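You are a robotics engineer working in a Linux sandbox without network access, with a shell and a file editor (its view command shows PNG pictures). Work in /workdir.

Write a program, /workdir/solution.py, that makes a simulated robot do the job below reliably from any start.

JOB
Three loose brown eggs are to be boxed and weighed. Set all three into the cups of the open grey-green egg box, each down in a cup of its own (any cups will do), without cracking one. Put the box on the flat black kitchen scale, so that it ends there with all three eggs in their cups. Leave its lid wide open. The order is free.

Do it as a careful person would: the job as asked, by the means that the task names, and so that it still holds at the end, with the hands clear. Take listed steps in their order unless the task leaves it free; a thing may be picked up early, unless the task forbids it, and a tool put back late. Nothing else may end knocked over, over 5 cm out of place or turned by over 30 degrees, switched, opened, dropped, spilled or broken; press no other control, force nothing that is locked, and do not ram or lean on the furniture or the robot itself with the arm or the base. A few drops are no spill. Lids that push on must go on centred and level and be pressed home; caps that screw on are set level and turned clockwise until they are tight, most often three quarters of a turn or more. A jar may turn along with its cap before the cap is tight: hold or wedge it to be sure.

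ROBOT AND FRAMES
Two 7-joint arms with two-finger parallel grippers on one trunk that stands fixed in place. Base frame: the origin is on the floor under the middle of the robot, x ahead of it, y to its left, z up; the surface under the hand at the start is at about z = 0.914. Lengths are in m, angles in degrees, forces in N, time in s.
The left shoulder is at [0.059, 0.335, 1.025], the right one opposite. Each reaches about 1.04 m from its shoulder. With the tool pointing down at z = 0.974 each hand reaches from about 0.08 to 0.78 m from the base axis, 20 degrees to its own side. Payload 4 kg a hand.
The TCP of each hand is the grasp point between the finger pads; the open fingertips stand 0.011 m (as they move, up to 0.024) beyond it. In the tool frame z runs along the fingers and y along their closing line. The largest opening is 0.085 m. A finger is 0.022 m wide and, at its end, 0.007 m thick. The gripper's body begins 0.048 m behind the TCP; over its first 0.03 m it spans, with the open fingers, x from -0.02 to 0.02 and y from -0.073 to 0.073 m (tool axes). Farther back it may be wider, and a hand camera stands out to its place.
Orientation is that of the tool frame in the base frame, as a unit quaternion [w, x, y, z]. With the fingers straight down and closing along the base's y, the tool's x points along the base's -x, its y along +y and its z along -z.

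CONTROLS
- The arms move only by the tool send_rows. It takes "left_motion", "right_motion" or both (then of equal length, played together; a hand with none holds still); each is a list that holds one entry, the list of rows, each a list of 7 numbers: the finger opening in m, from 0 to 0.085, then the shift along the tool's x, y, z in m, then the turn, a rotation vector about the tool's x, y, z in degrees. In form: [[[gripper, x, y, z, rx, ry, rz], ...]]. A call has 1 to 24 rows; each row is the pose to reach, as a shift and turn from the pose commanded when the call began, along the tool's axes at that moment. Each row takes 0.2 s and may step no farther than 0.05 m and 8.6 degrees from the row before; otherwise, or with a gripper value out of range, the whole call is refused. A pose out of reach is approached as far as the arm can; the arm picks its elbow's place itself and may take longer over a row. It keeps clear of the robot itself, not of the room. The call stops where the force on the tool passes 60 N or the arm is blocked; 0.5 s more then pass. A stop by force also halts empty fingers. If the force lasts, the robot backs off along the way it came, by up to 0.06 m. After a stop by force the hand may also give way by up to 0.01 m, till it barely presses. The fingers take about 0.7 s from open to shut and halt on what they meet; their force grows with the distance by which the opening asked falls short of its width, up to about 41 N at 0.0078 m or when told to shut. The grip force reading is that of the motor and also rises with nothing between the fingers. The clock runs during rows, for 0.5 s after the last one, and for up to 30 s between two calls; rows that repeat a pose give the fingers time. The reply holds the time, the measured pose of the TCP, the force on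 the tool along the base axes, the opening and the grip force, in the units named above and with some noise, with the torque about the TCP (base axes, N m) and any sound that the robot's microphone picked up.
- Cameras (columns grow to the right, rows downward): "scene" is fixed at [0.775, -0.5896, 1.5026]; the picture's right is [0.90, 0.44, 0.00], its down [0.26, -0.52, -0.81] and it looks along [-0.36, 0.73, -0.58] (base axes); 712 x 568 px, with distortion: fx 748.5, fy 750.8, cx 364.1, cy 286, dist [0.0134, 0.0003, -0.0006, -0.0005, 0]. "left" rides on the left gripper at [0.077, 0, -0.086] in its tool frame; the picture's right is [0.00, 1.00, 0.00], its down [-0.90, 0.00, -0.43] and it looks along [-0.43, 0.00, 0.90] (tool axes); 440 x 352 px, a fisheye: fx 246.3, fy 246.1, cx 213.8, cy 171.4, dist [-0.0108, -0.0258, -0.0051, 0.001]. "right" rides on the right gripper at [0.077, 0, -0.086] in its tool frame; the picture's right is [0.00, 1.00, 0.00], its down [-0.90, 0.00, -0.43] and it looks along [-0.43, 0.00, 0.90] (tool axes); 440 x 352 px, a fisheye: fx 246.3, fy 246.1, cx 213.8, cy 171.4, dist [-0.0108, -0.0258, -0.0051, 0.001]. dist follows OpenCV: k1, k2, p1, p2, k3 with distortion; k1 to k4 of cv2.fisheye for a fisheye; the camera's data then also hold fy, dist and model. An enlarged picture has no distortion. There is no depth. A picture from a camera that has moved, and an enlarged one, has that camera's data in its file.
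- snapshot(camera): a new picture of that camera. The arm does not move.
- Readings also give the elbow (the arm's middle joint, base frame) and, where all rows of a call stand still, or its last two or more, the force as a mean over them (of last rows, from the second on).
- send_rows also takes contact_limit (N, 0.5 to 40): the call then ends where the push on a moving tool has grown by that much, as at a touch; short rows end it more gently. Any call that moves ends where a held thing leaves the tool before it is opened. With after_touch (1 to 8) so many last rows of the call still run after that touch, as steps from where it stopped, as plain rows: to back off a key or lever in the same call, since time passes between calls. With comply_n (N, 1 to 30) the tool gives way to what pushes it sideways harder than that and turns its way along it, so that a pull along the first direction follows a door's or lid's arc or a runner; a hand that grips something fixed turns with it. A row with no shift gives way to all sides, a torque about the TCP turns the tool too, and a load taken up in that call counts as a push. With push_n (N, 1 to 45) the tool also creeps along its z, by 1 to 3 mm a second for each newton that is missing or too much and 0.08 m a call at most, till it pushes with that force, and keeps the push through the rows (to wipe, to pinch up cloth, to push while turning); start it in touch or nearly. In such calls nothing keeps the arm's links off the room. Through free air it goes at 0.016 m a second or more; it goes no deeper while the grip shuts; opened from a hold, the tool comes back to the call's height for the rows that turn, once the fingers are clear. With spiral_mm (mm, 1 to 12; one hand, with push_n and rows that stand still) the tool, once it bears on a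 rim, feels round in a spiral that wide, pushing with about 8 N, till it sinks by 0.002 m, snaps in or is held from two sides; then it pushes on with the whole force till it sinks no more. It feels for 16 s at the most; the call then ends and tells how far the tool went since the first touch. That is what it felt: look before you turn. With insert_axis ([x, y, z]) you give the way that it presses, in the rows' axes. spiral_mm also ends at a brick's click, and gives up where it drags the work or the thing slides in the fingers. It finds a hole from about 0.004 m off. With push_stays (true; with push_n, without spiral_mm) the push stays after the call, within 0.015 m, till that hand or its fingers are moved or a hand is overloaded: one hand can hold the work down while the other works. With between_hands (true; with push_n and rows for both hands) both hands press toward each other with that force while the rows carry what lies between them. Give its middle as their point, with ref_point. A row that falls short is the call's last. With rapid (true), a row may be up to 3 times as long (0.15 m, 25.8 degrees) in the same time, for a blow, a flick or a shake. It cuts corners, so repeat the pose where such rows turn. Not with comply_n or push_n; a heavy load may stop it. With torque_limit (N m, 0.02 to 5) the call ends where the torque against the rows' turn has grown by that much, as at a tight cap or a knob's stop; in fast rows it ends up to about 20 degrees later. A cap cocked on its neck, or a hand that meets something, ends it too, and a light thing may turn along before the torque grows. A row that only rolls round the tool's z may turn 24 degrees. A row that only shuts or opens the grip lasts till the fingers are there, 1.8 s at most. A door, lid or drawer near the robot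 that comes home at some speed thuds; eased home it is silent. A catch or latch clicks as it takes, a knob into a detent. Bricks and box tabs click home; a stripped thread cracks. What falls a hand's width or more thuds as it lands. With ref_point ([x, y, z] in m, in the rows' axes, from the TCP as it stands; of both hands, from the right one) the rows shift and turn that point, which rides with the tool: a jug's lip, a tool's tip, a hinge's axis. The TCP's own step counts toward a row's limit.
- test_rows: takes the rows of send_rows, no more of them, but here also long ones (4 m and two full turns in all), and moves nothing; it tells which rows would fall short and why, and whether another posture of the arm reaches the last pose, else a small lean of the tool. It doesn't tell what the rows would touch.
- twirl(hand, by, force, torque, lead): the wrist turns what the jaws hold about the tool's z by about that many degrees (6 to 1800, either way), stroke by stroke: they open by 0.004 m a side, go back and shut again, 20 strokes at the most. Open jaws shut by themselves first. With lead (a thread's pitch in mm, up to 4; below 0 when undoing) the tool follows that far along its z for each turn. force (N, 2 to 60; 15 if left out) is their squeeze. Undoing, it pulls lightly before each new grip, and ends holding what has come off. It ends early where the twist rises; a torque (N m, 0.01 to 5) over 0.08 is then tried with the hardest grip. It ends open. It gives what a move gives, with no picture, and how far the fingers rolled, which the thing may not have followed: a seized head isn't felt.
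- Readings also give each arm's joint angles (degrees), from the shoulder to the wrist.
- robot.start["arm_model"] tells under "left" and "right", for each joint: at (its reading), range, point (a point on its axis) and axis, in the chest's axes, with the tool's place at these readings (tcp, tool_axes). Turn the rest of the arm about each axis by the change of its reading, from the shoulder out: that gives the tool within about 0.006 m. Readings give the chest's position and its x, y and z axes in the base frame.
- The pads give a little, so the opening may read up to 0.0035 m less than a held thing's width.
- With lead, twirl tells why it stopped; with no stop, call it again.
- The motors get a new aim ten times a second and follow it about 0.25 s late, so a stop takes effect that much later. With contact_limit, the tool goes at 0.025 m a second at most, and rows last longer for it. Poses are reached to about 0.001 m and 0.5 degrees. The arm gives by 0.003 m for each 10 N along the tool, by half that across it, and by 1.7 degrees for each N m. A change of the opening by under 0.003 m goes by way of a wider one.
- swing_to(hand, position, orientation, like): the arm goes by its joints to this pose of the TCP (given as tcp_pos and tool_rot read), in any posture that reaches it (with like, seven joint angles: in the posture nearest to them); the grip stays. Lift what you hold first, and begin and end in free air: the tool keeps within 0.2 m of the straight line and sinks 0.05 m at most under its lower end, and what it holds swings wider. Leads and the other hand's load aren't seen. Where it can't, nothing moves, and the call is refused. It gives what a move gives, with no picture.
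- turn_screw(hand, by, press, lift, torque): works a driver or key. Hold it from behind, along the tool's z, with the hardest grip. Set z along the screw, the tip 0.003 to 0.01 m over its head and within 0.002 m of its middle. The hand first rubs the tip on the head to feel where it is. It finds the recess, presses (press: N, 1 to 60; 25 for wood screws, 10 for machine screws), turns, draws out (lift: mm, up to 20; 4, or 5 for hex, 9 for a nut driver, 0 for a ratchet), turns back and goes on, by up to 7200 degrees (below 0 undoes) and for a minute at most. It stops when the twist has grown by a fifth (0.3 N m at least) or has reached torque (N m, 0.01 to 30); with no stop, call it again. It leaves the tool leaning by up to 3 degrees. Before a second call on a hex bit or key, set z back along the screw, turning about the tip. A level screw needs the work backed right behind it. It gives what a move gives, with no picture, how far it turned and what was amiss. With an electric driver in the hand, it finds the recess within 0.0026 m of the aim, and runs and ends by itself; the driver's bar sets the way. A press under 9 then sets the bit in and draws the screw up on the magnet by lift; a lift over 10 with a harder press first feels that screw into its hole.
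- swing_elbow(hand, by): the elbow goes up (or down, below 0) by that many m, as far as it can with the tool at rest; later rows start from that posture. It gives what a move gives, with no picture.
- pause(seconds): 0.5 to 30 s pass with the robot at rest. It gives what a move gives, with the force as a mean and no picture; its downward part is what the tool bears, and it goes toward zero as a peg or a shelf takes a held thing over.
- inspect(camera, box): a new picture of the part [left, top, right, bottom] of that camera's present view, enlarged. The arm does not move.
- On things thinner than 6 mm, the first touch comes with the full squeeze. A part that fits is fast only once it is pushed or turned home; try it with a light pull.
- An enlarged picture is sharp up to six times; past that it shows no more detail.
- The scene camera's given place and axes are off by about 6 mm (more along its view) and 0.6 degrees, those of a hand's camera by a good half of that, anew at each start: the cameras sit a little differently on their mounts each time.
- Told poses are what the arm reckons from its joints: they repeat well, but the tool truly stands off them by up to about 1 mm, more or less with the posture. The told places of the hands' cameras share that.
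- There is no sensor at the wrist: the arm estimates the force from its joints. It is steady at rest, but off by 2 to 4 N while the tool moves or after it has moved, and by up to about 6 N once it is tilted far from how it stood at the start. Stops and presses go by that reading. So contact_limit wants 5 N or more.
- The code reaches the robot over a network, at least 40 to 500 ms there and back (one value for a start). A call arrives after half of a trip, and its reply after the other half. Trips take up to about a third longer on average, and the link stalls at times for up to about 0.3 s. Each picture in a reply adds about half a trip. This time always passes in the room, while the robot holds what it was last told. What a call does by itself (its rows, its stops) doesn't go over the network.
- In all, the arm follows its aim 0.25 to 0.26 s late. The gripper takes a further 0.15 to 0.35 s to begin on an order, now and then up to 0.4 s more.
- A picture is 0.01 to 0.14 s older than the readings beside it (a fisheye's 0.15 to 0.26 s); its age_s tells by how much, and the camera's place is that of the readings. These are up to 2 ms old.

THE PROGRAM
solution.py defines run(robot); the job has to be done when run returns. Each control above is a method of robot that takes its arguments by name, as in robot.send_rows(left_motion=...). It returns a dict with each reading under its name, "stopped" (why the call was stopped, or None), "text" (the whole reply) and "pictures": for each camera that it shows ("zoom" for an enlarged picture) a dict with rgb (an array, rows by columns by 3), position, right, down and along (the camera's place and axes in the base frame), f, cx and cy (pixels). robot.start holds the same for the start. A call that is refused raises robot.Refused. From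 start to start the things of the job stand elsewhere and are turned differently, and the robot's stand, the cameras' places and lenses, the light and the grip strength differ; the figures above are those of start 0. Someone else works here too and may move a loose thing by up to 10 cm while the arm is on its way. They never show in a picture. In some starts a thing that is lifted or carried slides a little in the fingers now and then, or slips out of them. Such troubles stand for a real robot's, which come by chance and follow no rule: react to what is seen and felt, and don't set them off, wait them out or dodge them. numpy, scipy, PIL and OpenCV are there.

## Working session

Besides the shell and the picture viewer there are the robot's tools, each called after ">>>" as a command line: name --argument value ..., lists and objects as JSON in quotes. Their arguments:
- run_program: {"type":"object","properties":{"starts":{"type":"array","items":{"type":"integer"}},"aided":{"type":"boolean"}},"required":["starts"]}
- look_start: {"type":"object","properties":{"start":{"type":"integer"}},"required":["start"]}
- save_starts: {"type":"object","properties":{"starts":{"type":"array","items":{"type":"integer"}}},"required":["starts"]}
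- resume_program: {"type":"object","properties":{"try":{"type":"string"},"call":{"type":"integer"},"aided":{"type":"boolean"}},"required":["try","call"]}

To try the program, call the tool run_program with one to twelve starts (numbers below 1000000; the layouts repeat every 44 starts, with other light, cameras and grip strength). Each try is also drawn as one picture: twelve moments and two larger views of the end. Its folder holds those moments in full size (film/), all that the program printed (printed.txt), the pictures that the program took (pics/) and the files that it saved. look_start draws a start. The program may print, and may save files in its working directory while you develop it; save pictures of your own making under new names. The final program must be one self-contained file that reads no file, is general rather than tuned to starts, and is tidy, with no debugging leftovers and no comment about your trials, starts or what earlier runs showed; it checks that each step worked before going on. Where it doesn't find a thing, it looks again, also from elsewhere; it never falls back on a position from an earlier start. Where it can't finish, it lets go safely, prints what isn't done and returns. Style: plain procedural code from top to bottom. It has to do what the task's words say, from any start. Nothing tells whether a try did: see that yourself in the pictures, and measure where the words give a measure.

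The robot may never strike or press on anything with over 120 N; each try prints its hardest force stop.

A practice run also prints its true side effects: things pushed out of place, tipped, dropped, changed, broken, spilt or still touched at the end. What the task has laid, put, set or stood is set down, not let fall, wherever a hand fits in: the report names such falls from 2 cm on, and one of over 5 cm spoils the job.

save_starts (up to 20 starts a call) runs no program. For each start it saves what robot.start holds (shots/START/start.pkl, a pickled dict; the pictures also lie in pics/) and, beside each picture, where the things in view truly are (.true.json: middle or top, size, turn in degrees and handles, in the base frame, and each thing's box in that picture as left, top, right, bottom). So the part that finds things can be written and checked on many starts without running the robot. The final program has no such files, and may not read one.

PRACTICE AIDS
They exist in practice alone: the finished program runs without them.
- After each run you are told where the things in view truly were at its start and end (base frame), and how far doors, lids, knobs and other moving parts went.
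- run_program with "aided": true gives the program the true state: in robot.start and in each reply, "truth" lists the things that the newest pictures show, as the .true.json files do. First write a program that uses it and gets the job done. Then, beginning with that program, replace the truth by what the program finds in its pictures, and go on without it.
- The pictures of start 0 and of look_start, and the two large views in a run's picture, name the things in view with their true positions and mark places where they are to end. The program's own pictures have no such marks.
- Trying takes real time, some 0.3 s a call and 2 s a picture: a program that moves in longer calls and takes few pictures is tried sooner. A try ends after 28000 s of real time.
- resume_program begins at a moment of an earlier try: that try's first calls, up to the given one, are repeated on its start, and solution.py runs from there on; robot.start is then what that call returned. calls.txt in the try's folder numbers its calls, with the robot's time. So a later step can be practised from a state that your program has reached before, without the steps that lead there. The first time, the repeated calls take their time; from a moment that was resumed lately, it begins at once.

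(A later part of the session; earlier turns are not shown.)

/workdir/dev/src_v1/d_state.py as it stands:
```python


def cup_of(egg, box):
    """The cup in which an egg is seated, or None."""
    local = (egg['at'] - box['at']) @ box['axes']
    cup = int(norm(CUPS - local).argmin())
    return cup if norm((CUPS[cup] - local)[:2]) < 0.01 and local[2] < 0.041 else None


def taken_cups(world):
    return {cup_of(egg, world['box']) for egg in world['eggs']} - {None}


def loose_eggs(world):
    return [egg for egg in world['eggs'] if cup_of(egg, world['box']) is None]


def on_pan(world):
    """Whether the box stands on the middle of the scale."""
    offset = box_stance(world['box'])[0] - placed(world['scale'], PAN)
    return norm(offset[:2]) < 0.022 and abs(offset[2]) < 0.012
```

```bash
cd /workdir/dev; cat src/a_head.py src/b_geometry.py src/c_camera.py
```

```text
"""Put the open egg box on the kitchen scale and set three eggs into its cups.

The program goes round one loop: look at the counter from both hands, choose the
next thing to move, move it, and look again. The empty box goes first, so that no
egg rides in it. What the arm beside the scale cannot reach is first set down nearer.

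A pose of a tool is six numbers: the TCP, the way the fingers lean along the base's
x and y (degrees from straight down) and the spin about their own axis.
"""
import cv2
import numpy as np
from scipy.ndimage import distance_transform_edt, map_coordinates, maximum_filter
from scipy.spatial.transform import Rotation

HANDS = ('left', 'right')
X, Y, Z = np.eye(3)
DOWN = np.diag([-1.0, 1.0, -1.0])
COUNTER = 0.914
WIDE = 0.085
LOOKOUTS = ({'left': (0.38, 0.12, 1.30, 35, -16, 155), 'right': (0.38, -0.33, 1.30, 38, 3, 185)},
            {'left': (0.53, 0.20, 1.24, 26, -16, 150), 'right': (0.53, -0.27, 1.24, 29, 8, 195)},
            {'left': (0.34, 0.25, 1.20, 15, -22, 125), 'right': (0.36, -0.22, 1.20, 22, -12, 150)})
ASIDE = {'left': (0.36, 0.42, 1.30, 35, 0, 160), 'right': (0.36, -0.55, 1.30, 35, 0, 185)}
MAP_CORNER, MAP_CELL, MAP_SHAPE = np.array([0.2, -0.75]), 0.005, (170, 280)

# An egg is measured from the middle of its widest ring; its axis runs to the pointed end.
EGG_COUNT = 3
EGG_RADIUS, EGG_BLUNT, EGG_POINTED = 0.0207, 0.022, 0.033

# The box's frame: origin under the middle of the tray, x along the rows, y toward the lid.
RIM, CUP_RADIUS, CUP_FLOOR = 0.0335, 0.023, 0.0035
CUPS = np.array([(x, y, RIM) for y in (-0.025, 0.025) for x in (-0.05, 0.0, 0.05)])
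TRAY = np.array([0.078, 0.053, 0.017])
HINGE = np.array([0.0, 0.054, 0.035])
HEEL = np.array([0.0, 0.04, 0.0])  # the empty box tips back over this edge, onto its lid
LID_RISE, BOX_TIP = 30, 16

# The scale's frame: origin under its middle, x away from the display.
SCALE = np.array([0.11, 0.085, 0.009])
PAN = np.array([0.018, 0.0, 0.018])

# Edges of one open finger and of the palm as the hand's camera sees them, in the tool's frame.
FINGER_EDGES = 0.001 * np.array([
    [(-4.5, -42.1, 9.0), (7.3, -42.2, 9.4)], [(-9.3, -42.3, -21.1), (-9.8, -42.6, 2.8)],
    [(8.4, -45.2, 11.5), (8.8, -49.6, 11.4)], [(16.5, -21.3, -58.9), (16.5, -29.4, -49.5)],
    [(8.5, -7.7, -47.8), (9.1, -13.1, -47.9)], [(6.0, -1.2, -48.1), (7.9, -5.4, -48.0)],
    [(6.3, -56.7, 0.7), (6.1, -56.9, -13.7)], [(12.7, -73.1, -43.9), (12.8, -71.2, -58.0)]])


# ---------------------------------------------------------------- geometry

def norm(v):
    return np.linalg.norm(v, axis=-1)


def unit(v):
    return v / (norm(v)[..., None] + 1e-12)


def grid(*values):
    """Every combination of the values, one to a row."""
    return np.stack(np.meshgrid(*values, indexing='ij'), -1).reshape(-1, len(values)).astype(float)


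def turn(vector):
    """Rotation matrices from rotation vectors in degrees."""
    vector = np.array(vector, float)
    return Rotation.from_rotvec(vector.reshape(-1, 3), degrees=True).as_matrix().reshape(vector.shape + (3,))


def about(axis, angle):
    return turn(np.multiply.outer(angle, axis))


def wrapped(angle):
    return (angle + 180) % 360 - 180


def heading(v):
    return np.degrees(np.arctan2(v[..., 1], v[..., 0]))


def angle_between(a, b):
    return np.degrees(np.arccos(np.clip((a * b).sum(-1), -1, 1)))


def turn_between(a, b):
    """The angle from one set of axes to another."""
    return np.degrees(np.arccos(np.clip(((a * b).sum((-1, -2)) - 1) / 2, -1, 1)))


def tool_axes(pose):
    return turn(pose[..., 4:5] * X - pose[..., 3:4] * Y) @ about(Z, pose[..., 5]) @ DOWN


def pose_of(position, axes, spin_near=0.0):
    lean = angle_between(axes[..., 2], -Z)[..., None] * unit(axes[..., :2, 2])
    upright = turn(lean[..., :1] * Y - lean[..., 1:] * X) @ axes @ DOWN
    spin = spin_near + wrapped(heading(upright[..., 0]) - spin_near)
    return np.concatenate([position, lean, spin[..., None]], -1)


def near(pose, other):
    return (norm((pose - other)[..., :3]) < 0.03) & (turn_between(tool_axes(pose), tool_axes(other)) < 25)


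def shifted(pose, shift):
    shift = np.asarray(shift, float)
    return pose + np.concatenate([shift, 0 * shift], -1)


def placed(thing, points):
    """Points of a thing's own frame, in the base frame."""
    return thing['at'] + points @ thing['axes'].T


def egg_skin(axis, normal):
    """The point of an egg's shell, from its middle, that faces each given way."""
    along = (normal * axis).sum(-1, keepdims=True)
    length = np.where(along > 0, EGG_POINTED, EGG_BLUNT)
    point = length ** 2 * along * axis + EGG_RADIUS ** 2 * (normal - along * axis)
    return point / np.sqrt((point * normal).sum(-1, keepdims=True))


def egg_extent(axis, normal):
    return (egg_skin(axis, normal) * normal).sum(-1)


def standing_box(foot, yaw, tip):
    """The box that would have its origin at foot if it were not tipped back."""
    level = about(Z, yaw)
    axes = level @ about(X, -np.asarray(tip))
    return dict(at=foot + level @ HEEL - axes @ HEEL, axes=axes)


def box_stance(box):
    """The foot, yaw and tip of a box, as standing_box takes them."""
    yaw = heading(box['axes'][:, 0])
    return placed(box, HEEL) - about(Z, yaw) @ HEEL, yaw, -np.degrees(np.arcsin(box['axes'][2, 1]))


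def lid_points(points):
    """Points of the lid's frame (origin in the hinge), in the box's frame."""
    return HINGE + points @ about(X, LID_RISE).T


# ---------------------------------------------------------------- pictures

def project(view, points):
    offset = points - view['position']
    across, ahead = offset @ np.column_stack([view['right'], view['down']]), offset @ view['along']
    if 'model' in view:
        angle = np.arctan2(norm(across), ahead)
        flat = unit(across) * (angle * np.polyval([*view['dist'][::-1], 1], angle ** 2))[..., None]
    else:
        flat = across / ahead[..., None]
    return flat * (view['f'], view.get('fy', view['f'])) + (view['cx'], view['cy'])


def sight_line(view, pixel):
    """The direction in which a hand camera sees a pixel."""
    flat = (pixel - (view['cx'], view['cy'])) / (view['f'], view['fy'])
    angle = norm(flat)
    for _ in range(10):
        angle = norm(flat) / np.polyval([*view['dist'][::-1], 1], angle ** 2)
    across = np.sin(angle)[..., None] * unit(flat) @ np.array([view['right'], view['down']])
    return across + np.cos(angle)[..., None] * view['along']


def at_height(view, pixel, height):
    line = sight_line(view, pixel)
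    return view['position'] + line * (height - view['position'][2]) / line[..., 2:]


def sample(image, pixels):
    """The picture's values at the pixels; not a number where it shows nothing."""
    pixels = np.nan_to_num(pixels, nan=-1)
    return map_coordinates(image, [pixels[..., 1], pixels[..., 0]], order=1, cval=np.nan)


def shown(view, feature, points):
    return sample(view[feature], project(view, points))


def ramp(value, low, high):
    return np.clip((value - low) / (high - low), 0, 1)


def blind_part(view, pose, gap):
    """The pixels that show the hand itself or lie outside the lens."""
    rows, columns = np.indices(view['rgb'].shape[:2])
    mask = np.uint8(np.hypot(columns - view['cx'], rows - view['cy']) > 0.93 * view['f']) * ('model' in view)
    finger = np.split(finger_points(gap), 2)[0]
    links = np.vstack([finger[-9:], grid((-0.012, 0.017), (0.02, 0.075), (-0.06, -0.08)), (0.012, gap / 2 + 0.032, -0.03)])
    for part in (finger[:-9], links, grid((-0.04, 0.01), (0, 0.03), (-0.048, -0.09))):
        for side in (1, -1):
            pixels = project(view, pose[:3] + (part * (1, side, 1)) @ tool_axes(pose).T)
            cv2.fillConvexPoly(mask, cv2.convexHull(np.int32(np.clip(pixels, -5000, 5000))), 1)
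    return cv2.dilate(mask, np.ones((3, 3), np.uint8)) > 0


def counter_tint(rgb):
    """The colour of the bright part of a picture of the counter, with its green as 1."""
    colours = np.float32(rgb).reshape(-1, 3)
    colours = colours[colours.max(1) <= max(250, np.percentile(colours.max(1), 10))]
    colours = colours[colours[:, 1] >= np.median(colours[:, 1])]
    return np.median(colours / colours[:, 1:2], axis=0)


def relative_colours(rgb, tint, blind):
    """The picture with the counter as white; channels that are burnt out are guessed from the others."""
    r, g, b = np.moveaxis(rgb / tint + 2, -1, 0)
    g = np.where(rgb[..., 1] > 250, np.maximum(g, b), g)
    r = np.where(rgb[..., 0] > 250, np.maximum(r, g * (g / b) ** 0.8), r)
    return np.float32(np.dstack([r, g, b]) / np.percentile(g[~blind], 80))


def with_features(view, tint, blind):
    """The view with images of its brightness and of its likeness to egg, box, scale and bare counter."""
    colours = relative_colours(view['rgb'], tint, blind)
    fine, soft = (np.where(blind[..., None], np.nan, cv2.GaussianBlur(colours, (0, 0), width))
                  for width in ((0.7, 1.0) if 'model' in view else (1.2, 2.0)))
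    r, g, b = np.moveaxis(np.log(soft), -1, 0)
    red, yellow = r - g, g - b
    egg = ramp(red, 0.03, 0.08) * ramp(red + yellow, 0.13, 0.26) * ramp(red, 0.42, 0.34) * ramp(g, -1.7, -1.3)
    green = ramp(yellow - red, 0.025, 0.07) * ramp(red, 0.04, 0) * ramp(red, -0.25, -0.17) * ramp(g, -2.1, -1.8)
    green *= ramp(g, 0.05, -0.05)
    return dict(view, egg=egg, green=green, light=np.log(fine[..., 1] + 0.08),
                cool=(fine[..., 1] + fine[..., 2]) / 2 - fine[..., 0],
                dark=ramp(g, -0.7, -1.2) * ramp(red, 0.3, 0.2) * ramp(yellow, -0.7, -0.5),
                bare=ramp(np.hypot(red, yellow), 0.18, 0.12) * ramp(g, -0.8, -0.6) * (1 - green))


def moved(thing, change):
    """The thing shifted by the first three numbers and turned about its origin by the last three."""
    rotation = turn(change[3:])
    return dict(thing, at=thing['at'] + change[:3], **{key: rotation @ thing[key] for key in ('axis', 'axes') if key in thing})


def common_shift(rise, outward):
    """How far each point goes outward, in windows, if the whole outline is slid to where it meets most edges."""
    shifts = grid(*[np.linspace(-1, 1, 17)] * 2)
    across = outward @ shifts[norm(shifts) < 0.95].T
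    met = np.take_along_axis(rise, np.rint((across + 1) / 2 * (rise.shape[1] - 1)).astype(int), 1)
    return across[:, np.sqrt(np.maximum(met, 0)).sum(0).argmax()]


def nearby_edges(view, feature, points, ahead, reach, ridge):
    """Search across an outline for where the feature rises toward the outside, or has a ridge that wide."""
    pixels = project(view, points)
    outward = unit(project(view, ahead) - pixels)[:, ::-1] * (-1, 1)
    per_metre = view['f'] / norm(points - view['position'])[:, None]
    window = np.maximum(reach * per_metre, 2.0)
    step = np.maximum(ridge * per_metre, 1.5) if ridge else np.maximum(window / 10, 1)
    parts = np.linspace(-1, 1, 33)
    inner, middle, outer = (sample(view[feature], pixels[:, None] + outward[:, None] * offsets[..., None])
                            for offsets in (window * parts - step, window * parts, window * parts + step))
    rise = middle - inner - np.maximum(outer - middle, 0) if ridge else outer - inner
    visible = np.isfinite(rise)[:, len(parts) // 2]
    rise = np.nan_to_num(rise) * np.exp(-0.3 * parts ** 2)
    rise *= np.exp(-3 * (parts - common_shift(rise, np.nan_to_num(outward))[:, None]) ** 2)
    best, strength = parts[rise.argmax(1)], rise.max(1)
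    found = visible & (np.abs(best) < 1) & (strength > max(0.25 * np.percentile(strength, 80), 0.015))
    return dict(target=pixels + window * best[:, None] * outward, outward=outward, visible=visible, found=found,
                tolerance=np.maximum(window / 4, 0.0004 * per_metre)[:, 0])


def fit(thing, outline, feature, views, spread, reaches, ridge=0.0):
    """Move a thing until its outline lies on the edges in the views, each of which may be a little off.

    spread is how far it may well shift (m) and turn (degrees). The result's match is the share of its
    visible outline that has an edge, seen is the share that is visible, and its views are put right.
    """
    def aligned(x):
        for view, slide in zip(views, x[6:].reshape(-1, 3)):
            distance = norm(thing['at'] - view['position'])
            slide = view['doubt'] * slide * (distance, distance, 0.6)
            yield dict(view, position=view['position'] + slide @ np.array([view['right'], view['down'], view['along']]))

    def misses(x):
        there = moved(thing, x[:6] * spread)
        pixels = np.vstack([project(view, outline(there, view)[0]) for view in aligned(x)])
        return ((pixels - edges['target']) * edges['outward']).sum(1) / edges['tolerance']

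    x = np.zeros(6 + 3 * len(views))
    for reach in reaches:
        edges = joined([nearby_edges(view, feature, *outline(moved(thing, x[:6] * spread), view), reach, ridge)
                        for view in aligned(x)])
        miss = misses(x)
        slopes = np.nan_to_num(np.column_stack([misses(x + nudge) - miss for nudge in 1e-3 * np.eye(len(x))]) / 1e-3)
        miss, step = np.nan_to_num(miss), 0 * x
        for _ in range(6):
            weight = 0.3 * edges['found'] / (1 + (miss + slopes @ step) ** 2)
            step = -np.linalg.solve(slopes.T * weight @ slopes + np.eye(len(x)), slopes.T * weight @ miss + x)
        x = x + step
    agreement = edges['found'] * np.exp(-0.5 * (miss + slopes @ step) ** 2)
    return dict(moved(thing, x[:6] * spread), seen=edges['visible'].mean(), views=list(aligned(x)),
                match=agreement.sum() / max(edges['visible'].sum(), 12) - 0.004 * x @ x)


def without(view, *features):
    """The view with its brightness blanked out wherever one of the features shows."""
    hidden = maximum_filter(sum(view[feature] > 0.6 for feature in features), 5)
    return dict(view, light=np.where(hidden, np.nan, view['light']))


def finger_outline(hand, view):
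    edges = np.concatenate([FINGER_EDGES, FINGER_EDGES[:, ::-1] * (1, -1, 1)]) - hand['eye']
    return [placed(hand, np.linspace(edges[:, 0], edges[:, 1], 7).reshape(-1, 3) + ahead)
            for ahead in (0, np.tile(0.01 * (edges[:, 1] - edges[:, 0]), (7, 1)))]


def mount_error(picture, pose):
    """How the open fingers seem shifted and turned about the camera, in the tool's frame."""
    axes = tool_axes(pose)
    light = cv2.GaussianBlur(np.float32(picture['rgb'][..., 1]), (0, 0), 0.7) / np.percentile(picture['rgb'][..., 1], 85)
    view = dict(picture, light=np.sqrt(light + 0.05), doubt=0)
    told = dict(at=picture['position'], axes=axes, eye=(picture['position'] - pose[:3]) @ axes)
    fits = [fit(dict(told, at=told['at'] + shift * axes[:, 0]), finger_outline, 'light', [view],
                np.repeat([0.005, 0.25], 3), (0.007, 0.004, 0.002, 0.001, 0.001)) for shift in (0, -0.005, 0.005)]
    best = max(fits, key=lambda hand: hand['match'])
    return dict(shift=(best['at'] - told['at']) @ axes, turn=axes.T @ best['axes'], match=best['match'])


def corrected(picture, pose, mount):
    """The picture with its camera's place put right."""
    axes = tool_axes(pose)
    undo = axes @ mount['turn'].T @ axes.T
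    return dict(picture, position=picture['position'] - undo @ axes @ mount['shift'], doubt=0.005,
                **{key: undo @ picture[key] for key in ('right', 'down', 'along')})
```

```bash
cd /workdir/dev; cat src/d_find.py src/d_state.py
```

```text
# ---------------------------------------------------------------- finding things

def take_picture(job, hand):
    """A view from a hand that is at rest."""
    picture, pose = job['robot'].snapshot(camera=hand)['pictures'][hand], hand_pose(job, hand)
    if job['now'][hand + '_finger_gap'] > WIDE - 0.002:
        job['mount'][hand] = max(job['mount'][hand], mount_error(picture, pose), key=lambda mount: mount['match'])
    view = dict(corrected(picture, pose, job['mount'][hand]), hand=hand)
    if hand not in job['tint']:
        middle = np.array([0.6, 0.5 * view['position'][1] - 0.05, COUNTER])
        job['tint'][hand] = counter_tint((enlarged(job, view, middle, 0.17) or view)['rgb'])
    return with_features(view, job['tint'][hand], blind_part(view, pose, job['now'][hand + '_finger_gap']))


def enlarged(job, view, centre, radius):
    """A new picture of the part of a view round a point; None if the view does not hold it."""
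    pixel, size = project(view, centre), np.array(view['rgb'].shape[1::-1])
    if not np.all((pixel > 4) & (pixel < size - 4)):
        return None
    half = radius * view['f'] / norm(centre - view['position'])
    box = np.clip([pixel - half, pixel + half], 0, size).astype(int).ravel().tolist()
    picture = job['robot'].inspect(camera=view['hand'], box=box)['pictures']['zoom']
    return corrected(picture, hand_pose(job, view['hand']), job['mount'][view['hand']])


def close_ups(job, views, centre, radius):
    found = []
    for view in views:
        zoom = enlarged(job, view, centre, radius) if np.isfinite(shown(view, 'light', centre[None]))[0] else None
        if zoom:
            blind = blind_part(zoom, hand_pose(job, view['hand']), job['now'][view['hand'] + '_finger_gap'])
            found.append(with_features(zoom, job['tint'][view['hand']], blind))
    return found or views


def agreed(views, feature, points, unseen):
    """The mean of a feature over the views that show each point."""
    values = np.array([shown(view, feature, points) for view in views])
    count = np.isfinite(values).sum(0)
    return np.where(count > 0, np.nansum(values, 0) / np.maximum(count, 1), unseen)


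def map_points(height):
    cells = grid(np.arange(MAP_SHAPE[0]), np.arange(MAP_SHAPE[1]))
    return np.column_stack([MAP_CORNER + MAP_CELL * cells, np.full(len(cells), height)]).reshape(*MAP_SHAPE, 3)


def patches(views, feature, size):
    """The middles of the few patches of about this size that show most of a feature, best first."""
    points = map_points(COUNTER + 0.02)
    chart = cv2.GaussianBlur(agreed(views, feature, points, 0), (0, 0), size / 3 / MAP_CELL)
    peaks = (chart == maximum_filter(chart, int(size / MAP_CELL))) & (chart > 0.2)
    return points[peaks][np.argsort(-chart[peaks])][:4]


def search(score, seed, step):
    """The (x, y, yaw) near a seed with the best score, found from coarse to fine; and that score."""
    options = grid(*(seed[:2, None] + step * np.arange(-4, 5)), np.arange(0, 360, 15))
    for shrink in (0.5, 0.25):
        best = options[np.argsort(-score(options))[:10]]
        options = (best[:, None] + shrink * grid(*np.outer((step, step, 15), (-1, 0, 1)))).reshape(-1, 3)
    scores = score(options)
    return options[scores.argmax()], scores.max()


def spread_out(things, points):
    """Points of a thing's frame for each of many places of that thing."""
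    return things['at'][:, None] + points @ things['axes'].swapaxes(1, 2)


def scale_rim(margin):
    """Points round the scale's straight sides, anticlockwise, and the outward direction at each."""
    outward = np.repeat([X, Y, -X, -Y], 9, axis=0)
    along = np.cross(Z, outward) * np.tile(np.linspace(-0.75, 0.75, 9), 4)[:, None]
    return (outward + along) * SCALE + margin * outward + 2 * SCALE[2] * Z, outward


def scale_outline(scale, view):
    points, outward = scale_rim(0)
    points, outward = placed(scale, points), outward @ scale['axes'].T
    points[((view['position'] - points) * outward).sum(1) > 0, 2] -= 0.016  # a near side ends at the counter
    return points, points + 0.001 * np.cross(Z, outward)


def refit_scale(scale, views):
    views = [without(view, 'egg', 'green') for view in views]
    return fit(scale, scale_outline, 'light', views, np.array([0.01, 0.01, 0, 0, 0, 5]), (0.014, 0.008, 0.005, 0.003))


def find_scale(views, known):
    """The black slab of the scale's size, with its display at the near end of its x axis."""
    def scales(options):
        return dict(at=options * (1, 1, 0) + COUNTER * Z, axes=about(Z, options[:, 2]))

    def score(options):
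        inside = np.vstack([scale_rim(-0.008)[0], scale_rim(-0.04)[0]])
        inside, outside = (spread_out(scales(options), points) for points in (inside, scale_rim(0.022)[0]))
        covered = np.maximum(agreed(views, 'dark', inside, 0.6), 0.8 * agreed(views, 'green', inside, 0))
        return covered.mean(1) - 0.6 * agreed(views, 'dark', outside, 0.2).mean(1)

    same = known and refit_scale(known, views)
    if same and same['match'] > 0.5:
        return known if norm(same['at'] - known['at']) < 0.012 else same
    found = [search(score, seed, 0.02) for seed in patches(views, 'dark', 0.15)]
    option, merit = max(found, key=lambda result: result[1], default=(None, 0))
    scale = merit > 0.6 and refit_scale(subset(scales(option[None]), 0), views)
    if not scale or scale['match'] < 0.4:
        return None
    display = grid(np.linspace(-0.098, -0.075, 4), np.linspace(-0.025, 0.025, 6), (2 * SCALE[2],))
    ends = [dict(scale, axes=scale['axes'] @ about(Z, angle)) for angle in (0, 180)]
    return max(ends, key=lambda end: 0.15 * end['axes'][0, 0] - agreed(views, 'dark', placed(end, display), 1).mean())


def cup_outline(box, view):
    outward = np.tile(about(Z, np.arange(0, 360, 20)) @ X, (len(CUPS), 1))
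    points = np.repeat(CUPS, 18, axis=0) + CUP_RADIUS * outward
    return placed(box, points), placed(box, points + 0.001 * np.cross(Z, outward))


def refit_box(box, views, spread):
    """Fit the rims of the cups, leaving out whatever eggs hide."""
    views = [without(view, 'egg') for view in views]
    reaches = (0.009, 0.006, 0.004, 0.003, 0.002, 0.0015)
    return fit(box, cup_outline, 'light', views, np.array(spread), reaches, ridge=0.0015)


def box_score(views, boxes):
    """How well each place of the box covers green, with a light lid and dark cups."""
    cups = (CUPS[:, None] + grid((-0.011, 0.011), (-0.011, 0.011), (-0.002,))).reshape(-1, 3)
    lid = lid_points(grid((-0.064, -0.022, 0.022, 0.064), (0.014, 0.04, 0.066, 0.092), (0,)))
    bases = np.vstack([CUPS - 0.029 * Z, lid_points(grid((-0.058, 0.058), (0.02, 0.086), (-0.032,)))])
    points = spread_out(boxes, np.vstack([cups, lid, bases]))
    score = 0
    for view in views:
        pixels = project(view, points)
        green, egg, light = (sample(view[feature], pixels) for feature in ('green', 'egg', 'light'))
        egg[:, len(cups):] = 0
        light = np.ma.masked_invalid(light)
        contrast = (light[:, len(cups):-len(bases)].mean(1) - light[:, :len(cups)].mean(1)).filled(0)
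        score += np.nan_to_num(np.maximum(green, 0.9 * egg), nan=0.6).mean(1) + 0.3 * np.clip(contrast, -1, 1)
    return score / len(views)


def looks_like_box(views, box):
    return box_score(views, dict(at=box['at'][None], axes=box['axes'][None]))[0] > 0.68


def rough_boxes(views, scale):
    """Places where the box may be, best first."""
    def boxes(options, height, tip):
        return standing_box(options * (1, 1, 0) + height * Z - 0.05 * about(Z, options[:, 2]) @ Y, options[:, 2], tip)

    found = []
    for seed in patches(views, 'green', 0.15)[:3]:
        supports = [(COUNTER, BOX_TIP), (COUNTER, 0)]
        if scale and norm((seed - scale['at'])[:2]) < 0.17:
            supports += [(COUNTER + 2 * SCALE[2], tip) for tip in (0, BOX_TIP)]
        for support in supports:
            option, merit = search(lambda options: box_score(views, boxes(options, *support)), seed, 0.013)
            found.append((merit, subset(boxes(option[None], *support), 0)))
    return [box for merit, box in sorted(found, key=lambda result: -result[0]) if merit > 0.6][:4]


def find_box(job, views, known, scale):
    """The box as it stands on the counter or the scale or, if that fits far better, askew."""
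    rough = rough_boxes(views, scale)
    if known and looks_like_box(views, known):
        rough.insert(0, known)
    if not rough:
        return None
    zooms = close_ups(job, views, placed(rough[0], RIM * Z), 0.115)
    box = max((refit_box(guess, zooms, (0.01, 0.01, 0, 0, 0, 6)) for guess in rough), key=lambda box: box['match'])
    askew = refit_box(box, zooms, (0.01, 0.01, 0.006, 6, 6, 6))
    box = askew if askew['match'] > 1.25 * box['match'] else box
    return box if box['match'] > 0.4 else None


def egg_outline(egg, view):
    """The egg's silhouette, as far as it stands above its floor."""
    line = egg['at'] - view['position']
    ahead = unit(line)
    ring = about(ahead, np.arange(0, 360, 9)) @ unit(np.cross(ahead, view['down']))
    normal = unit(ring - ahead * egg_extent(egg['axis'], ring)[:, None] / norm(line))
    points = egg['at'] + egg_skin(egg['axis'], normal)
    points[points[:, 2] < egg.get('floor', 0)] = np.nan
    return points, points + 0.001 * np.cross(normal, ahead)


def refit_egg(guesses, views, spread=(0.012, 0.012, 0.002, 8, 8, 30), reaches=(0.012, 0.007, 0.004, 0.002, 0.0012)):
    """The guess that fits the egg's outline best; the first wins a close call."""
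    eggs = [fit(guess, egg_outline, 'cool', views, np.array(spread), reaches) for guess in guesses]
    return eggs[np.argmax([egg['match'] + 0.02 * (index == 0) for index, egg in enumerate(eggs)])]


def resting_eggs(at):
    """The ways in which an egg with its middle near this point may rest: lying, or on its blunt end."""
    axes = [*about(Z, np.arange(0, 360, 60)) @ about(Y, 8) @ X, Z]
    return [dict(at=at + (egg_extent(axis, -Z) - EGG_RADIUS) * Z, axis=axis) for axis in axes]


def egg_seeds(view, world):
    """Where egg-coloured patches of an egg's width would rest: on the counter, the scale or the box."""
    depth = cv2.GaussianBlur(distance_transform_edt(view['egg'] > 0.5), (0, 0), 1)
    seeds = []
    for row, column in np.argwhere((depth == maximum_filter(depth, 7)) & (depth > 2.5)):
        line = at_height(view, np.array([column, row]), COUNTER + EGG_RADIUS + np.arange(0.07, -0.001, -0.002)[:, None])
        size = depth[row, column] * norm(line[-1] - view['position']) / view['f'] / EGG_RADIUS
        if 0.4 < size < 1.4 and np.all((line[-1, :2] > (0.25, -0.72)) & (line[-1, :2] < (1.0, 0.6))):
            touching = from_things(line, dict(world, eggs=[])) < EGG_RADIUS
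            seeds += [(abs(size - 0.95), line[-1])] + [(abs(size - 0.8), point) for point in line[touching][:1]]
    return seeds


def smoothness(egg, views):
    """How much of the egg's face is evenly egg-coloured; breaded food of the same colour is not."""
    face = egg['at'] + 0.011 * unit(grid(*[np.linspace(-1, 1, 6)] * 3))
    shares = []
    for view in views:
        blur = 0.003 * view['f'] / norm(egg['at'] - view['position'])
        light = np.nan_to_num(view['light'])
        grain = np.abs(cv2.GaussianBlur(light, (0, 0), blur / 4) - cv2.GaussianBlur(light, (0, 0), blur))
        pixels = project(view, face)
        shares.append(np.mean((sample(grain, pixels) < 0.025) & (sample(view['egg'], pixels) > 0.3)))
    return max(shares)


def eggs_in_cups(box):
    views, eggs = [dict(view, doubt=0.001) for view in box['views']], []
    for cup in CUPS:
        crown = placed(box, cup + grid((-0.006, 0.006), (-0.006, 0.006), (0.013,)))
        if agreed(views, 'egg', crown, 0).mean() > 0.7:
            guesses = [dict(at=placed(box, cup + (CUP_FLOOR + low - RIM) * Z), axis=end * box['axes'][:, 2],
                            floor=placed(box, cup)[2] + 0.002) for end, low in ((-1, EGG_POINTED), (1, EGG_BLUNT))]
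            eggs.append(refit_egg(guesses, views, (0.004, 0.004, 0.004, 12, 12, 12), (0.006, 0.004, 0.002)))
    return [dict(egg, floor=0) for egg in eggs if egg['match'] > 0.5 and cup_of(egg, box) is not None]


def find_eggs(job, views, world, known):
    """Add to the world's eggs: first those that still lie where they were, then any others."""
    def is_new(at, others=()):
        return len(eggs) < EGG_COUNT and all(norm(at - egg['at']) > 0.032 for egg in [*eggs, *others])

    eggs, tried = world['eggs'], []
    for egg in known:
        same = refit_egg([egg], views, (0.002, 0.002, 0.002, 3, 3, 3), (0.005, 0.003, 0.002))
        if same['match'] > 0.65 and is_new(egg['at']) and agreed(views, 'egg', egg['at'][None], 0)[0] > 0.6:
            eggs.append(egg)
    seeds = [at for _, at in sorted((seed for view in views for seed in egg_seeds(view, world)), key=lambda seed: seed[0])]
    rough = [refit_egg(resting_eggs(at)[::2], views, reaches=(0.012, 0.006, 0.003)) for at in seeds[:40] if is_new(at)]
    for guess in sorted(rough, key=lambda egg: -egg['match']):
        if is_new(guess['at'], tried) and guess['match'] > 0.3 and len(tried) < 12:
            tried.append(guess)
            zooms = close_ups(job, views, guess['at'], 0.05)
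            egg = refit_egg(resting_eggs(guess['at'] - (egg_extent(guess['axis'], -Z) - EGG_RADIUS) * Z), zooms)
            if (egg['match'] > 0.5 and is_new(egg['at']) and from_things(egg['at'], world) > 0.006
                    and smoothness(egg, zooms) > 0.8):
                eggs.append(egg)


def free_counter(views, world):
    """A map of the distance from the counter's edge and from whatever else lies on it."""
    points = map_points(COUNTER)
    bare = np.nan_to_num([shown(view, 'bare', points) for view in views]).max(0) > 0.5
    for height in (0.01, 0.03):
        bare |= from_things(points + height * Z, world) < 0.022
    bare = cv2.morphologyEx(np.uint8(bare), cv2.MORPH_CLOSE, np.ones((3, 3), np.uint8))
    return distance_transform_edt(bare) * MAP_CELL


def survey(job):
    """Look from both hands, and from other places too while anything is missing."""
    known, world, seen = job['world'], dict(scale=None, box=None, eggs=[]), []
    for lookouts in LOOKOUTS:
        go_to_lookouts(job, lookouts)
        views = [take_picture(job, hand) for hand in HANDS]
        seen += views
        world['scale'] = world['scale'] or find_scale(views, known['scale'])
        if not world['box']:
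            world['box'] = find_box(job, views, known['box'], world['scale'] or known['scale'])
            if world['box']:
                world['eggs'] = eggs_in_cups(world['box']) + loose_eggs(world)
        find_eggs(job, views, world, known['eggs'])
        if world['scale'] and world['box'] and len(world['eggs']) >= EGG_COUNT:
            break
    go_to_lookouts(job, LOOKOUTS[0])
    job['world'] = dict(world, free=free_counter(seen, world))


def cup_of(egg, box):
    """The cup in which an egg is seated, or None."""
    local = (egg['at'] + (EGG_POINTED - EGG_BLUNT) / 2 * egg['axis'] - box['at']) @ box['axes']
    cup = int(norm(CUPS - local).argmin())
    return cup if norm((CUPS[cup] - local)[:2]) < 0.01 and local[2] < 0.039 else None


def taken_cups(world):
    return {cup_of(egg, world['box']) for egg in world['eggs']} - {None}


def loose_eggs(world):
    return [egg for egg in world['eggs'] if cup_of(egg, world['box']) is None]


def without_box(world):
    """What stays behind when the box is carried."""
    return dict(world, box=None, eggs=loose_eggs(world))


def on_pan(world):
    """Whether the box stands on the middle of the scale."""
    offset = box_stance(world['box'])[0] - placed(world['scale'], PAN)
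    return norm(offset[:2]) < 0.022 and abs(offset[2]) < 0.012
```

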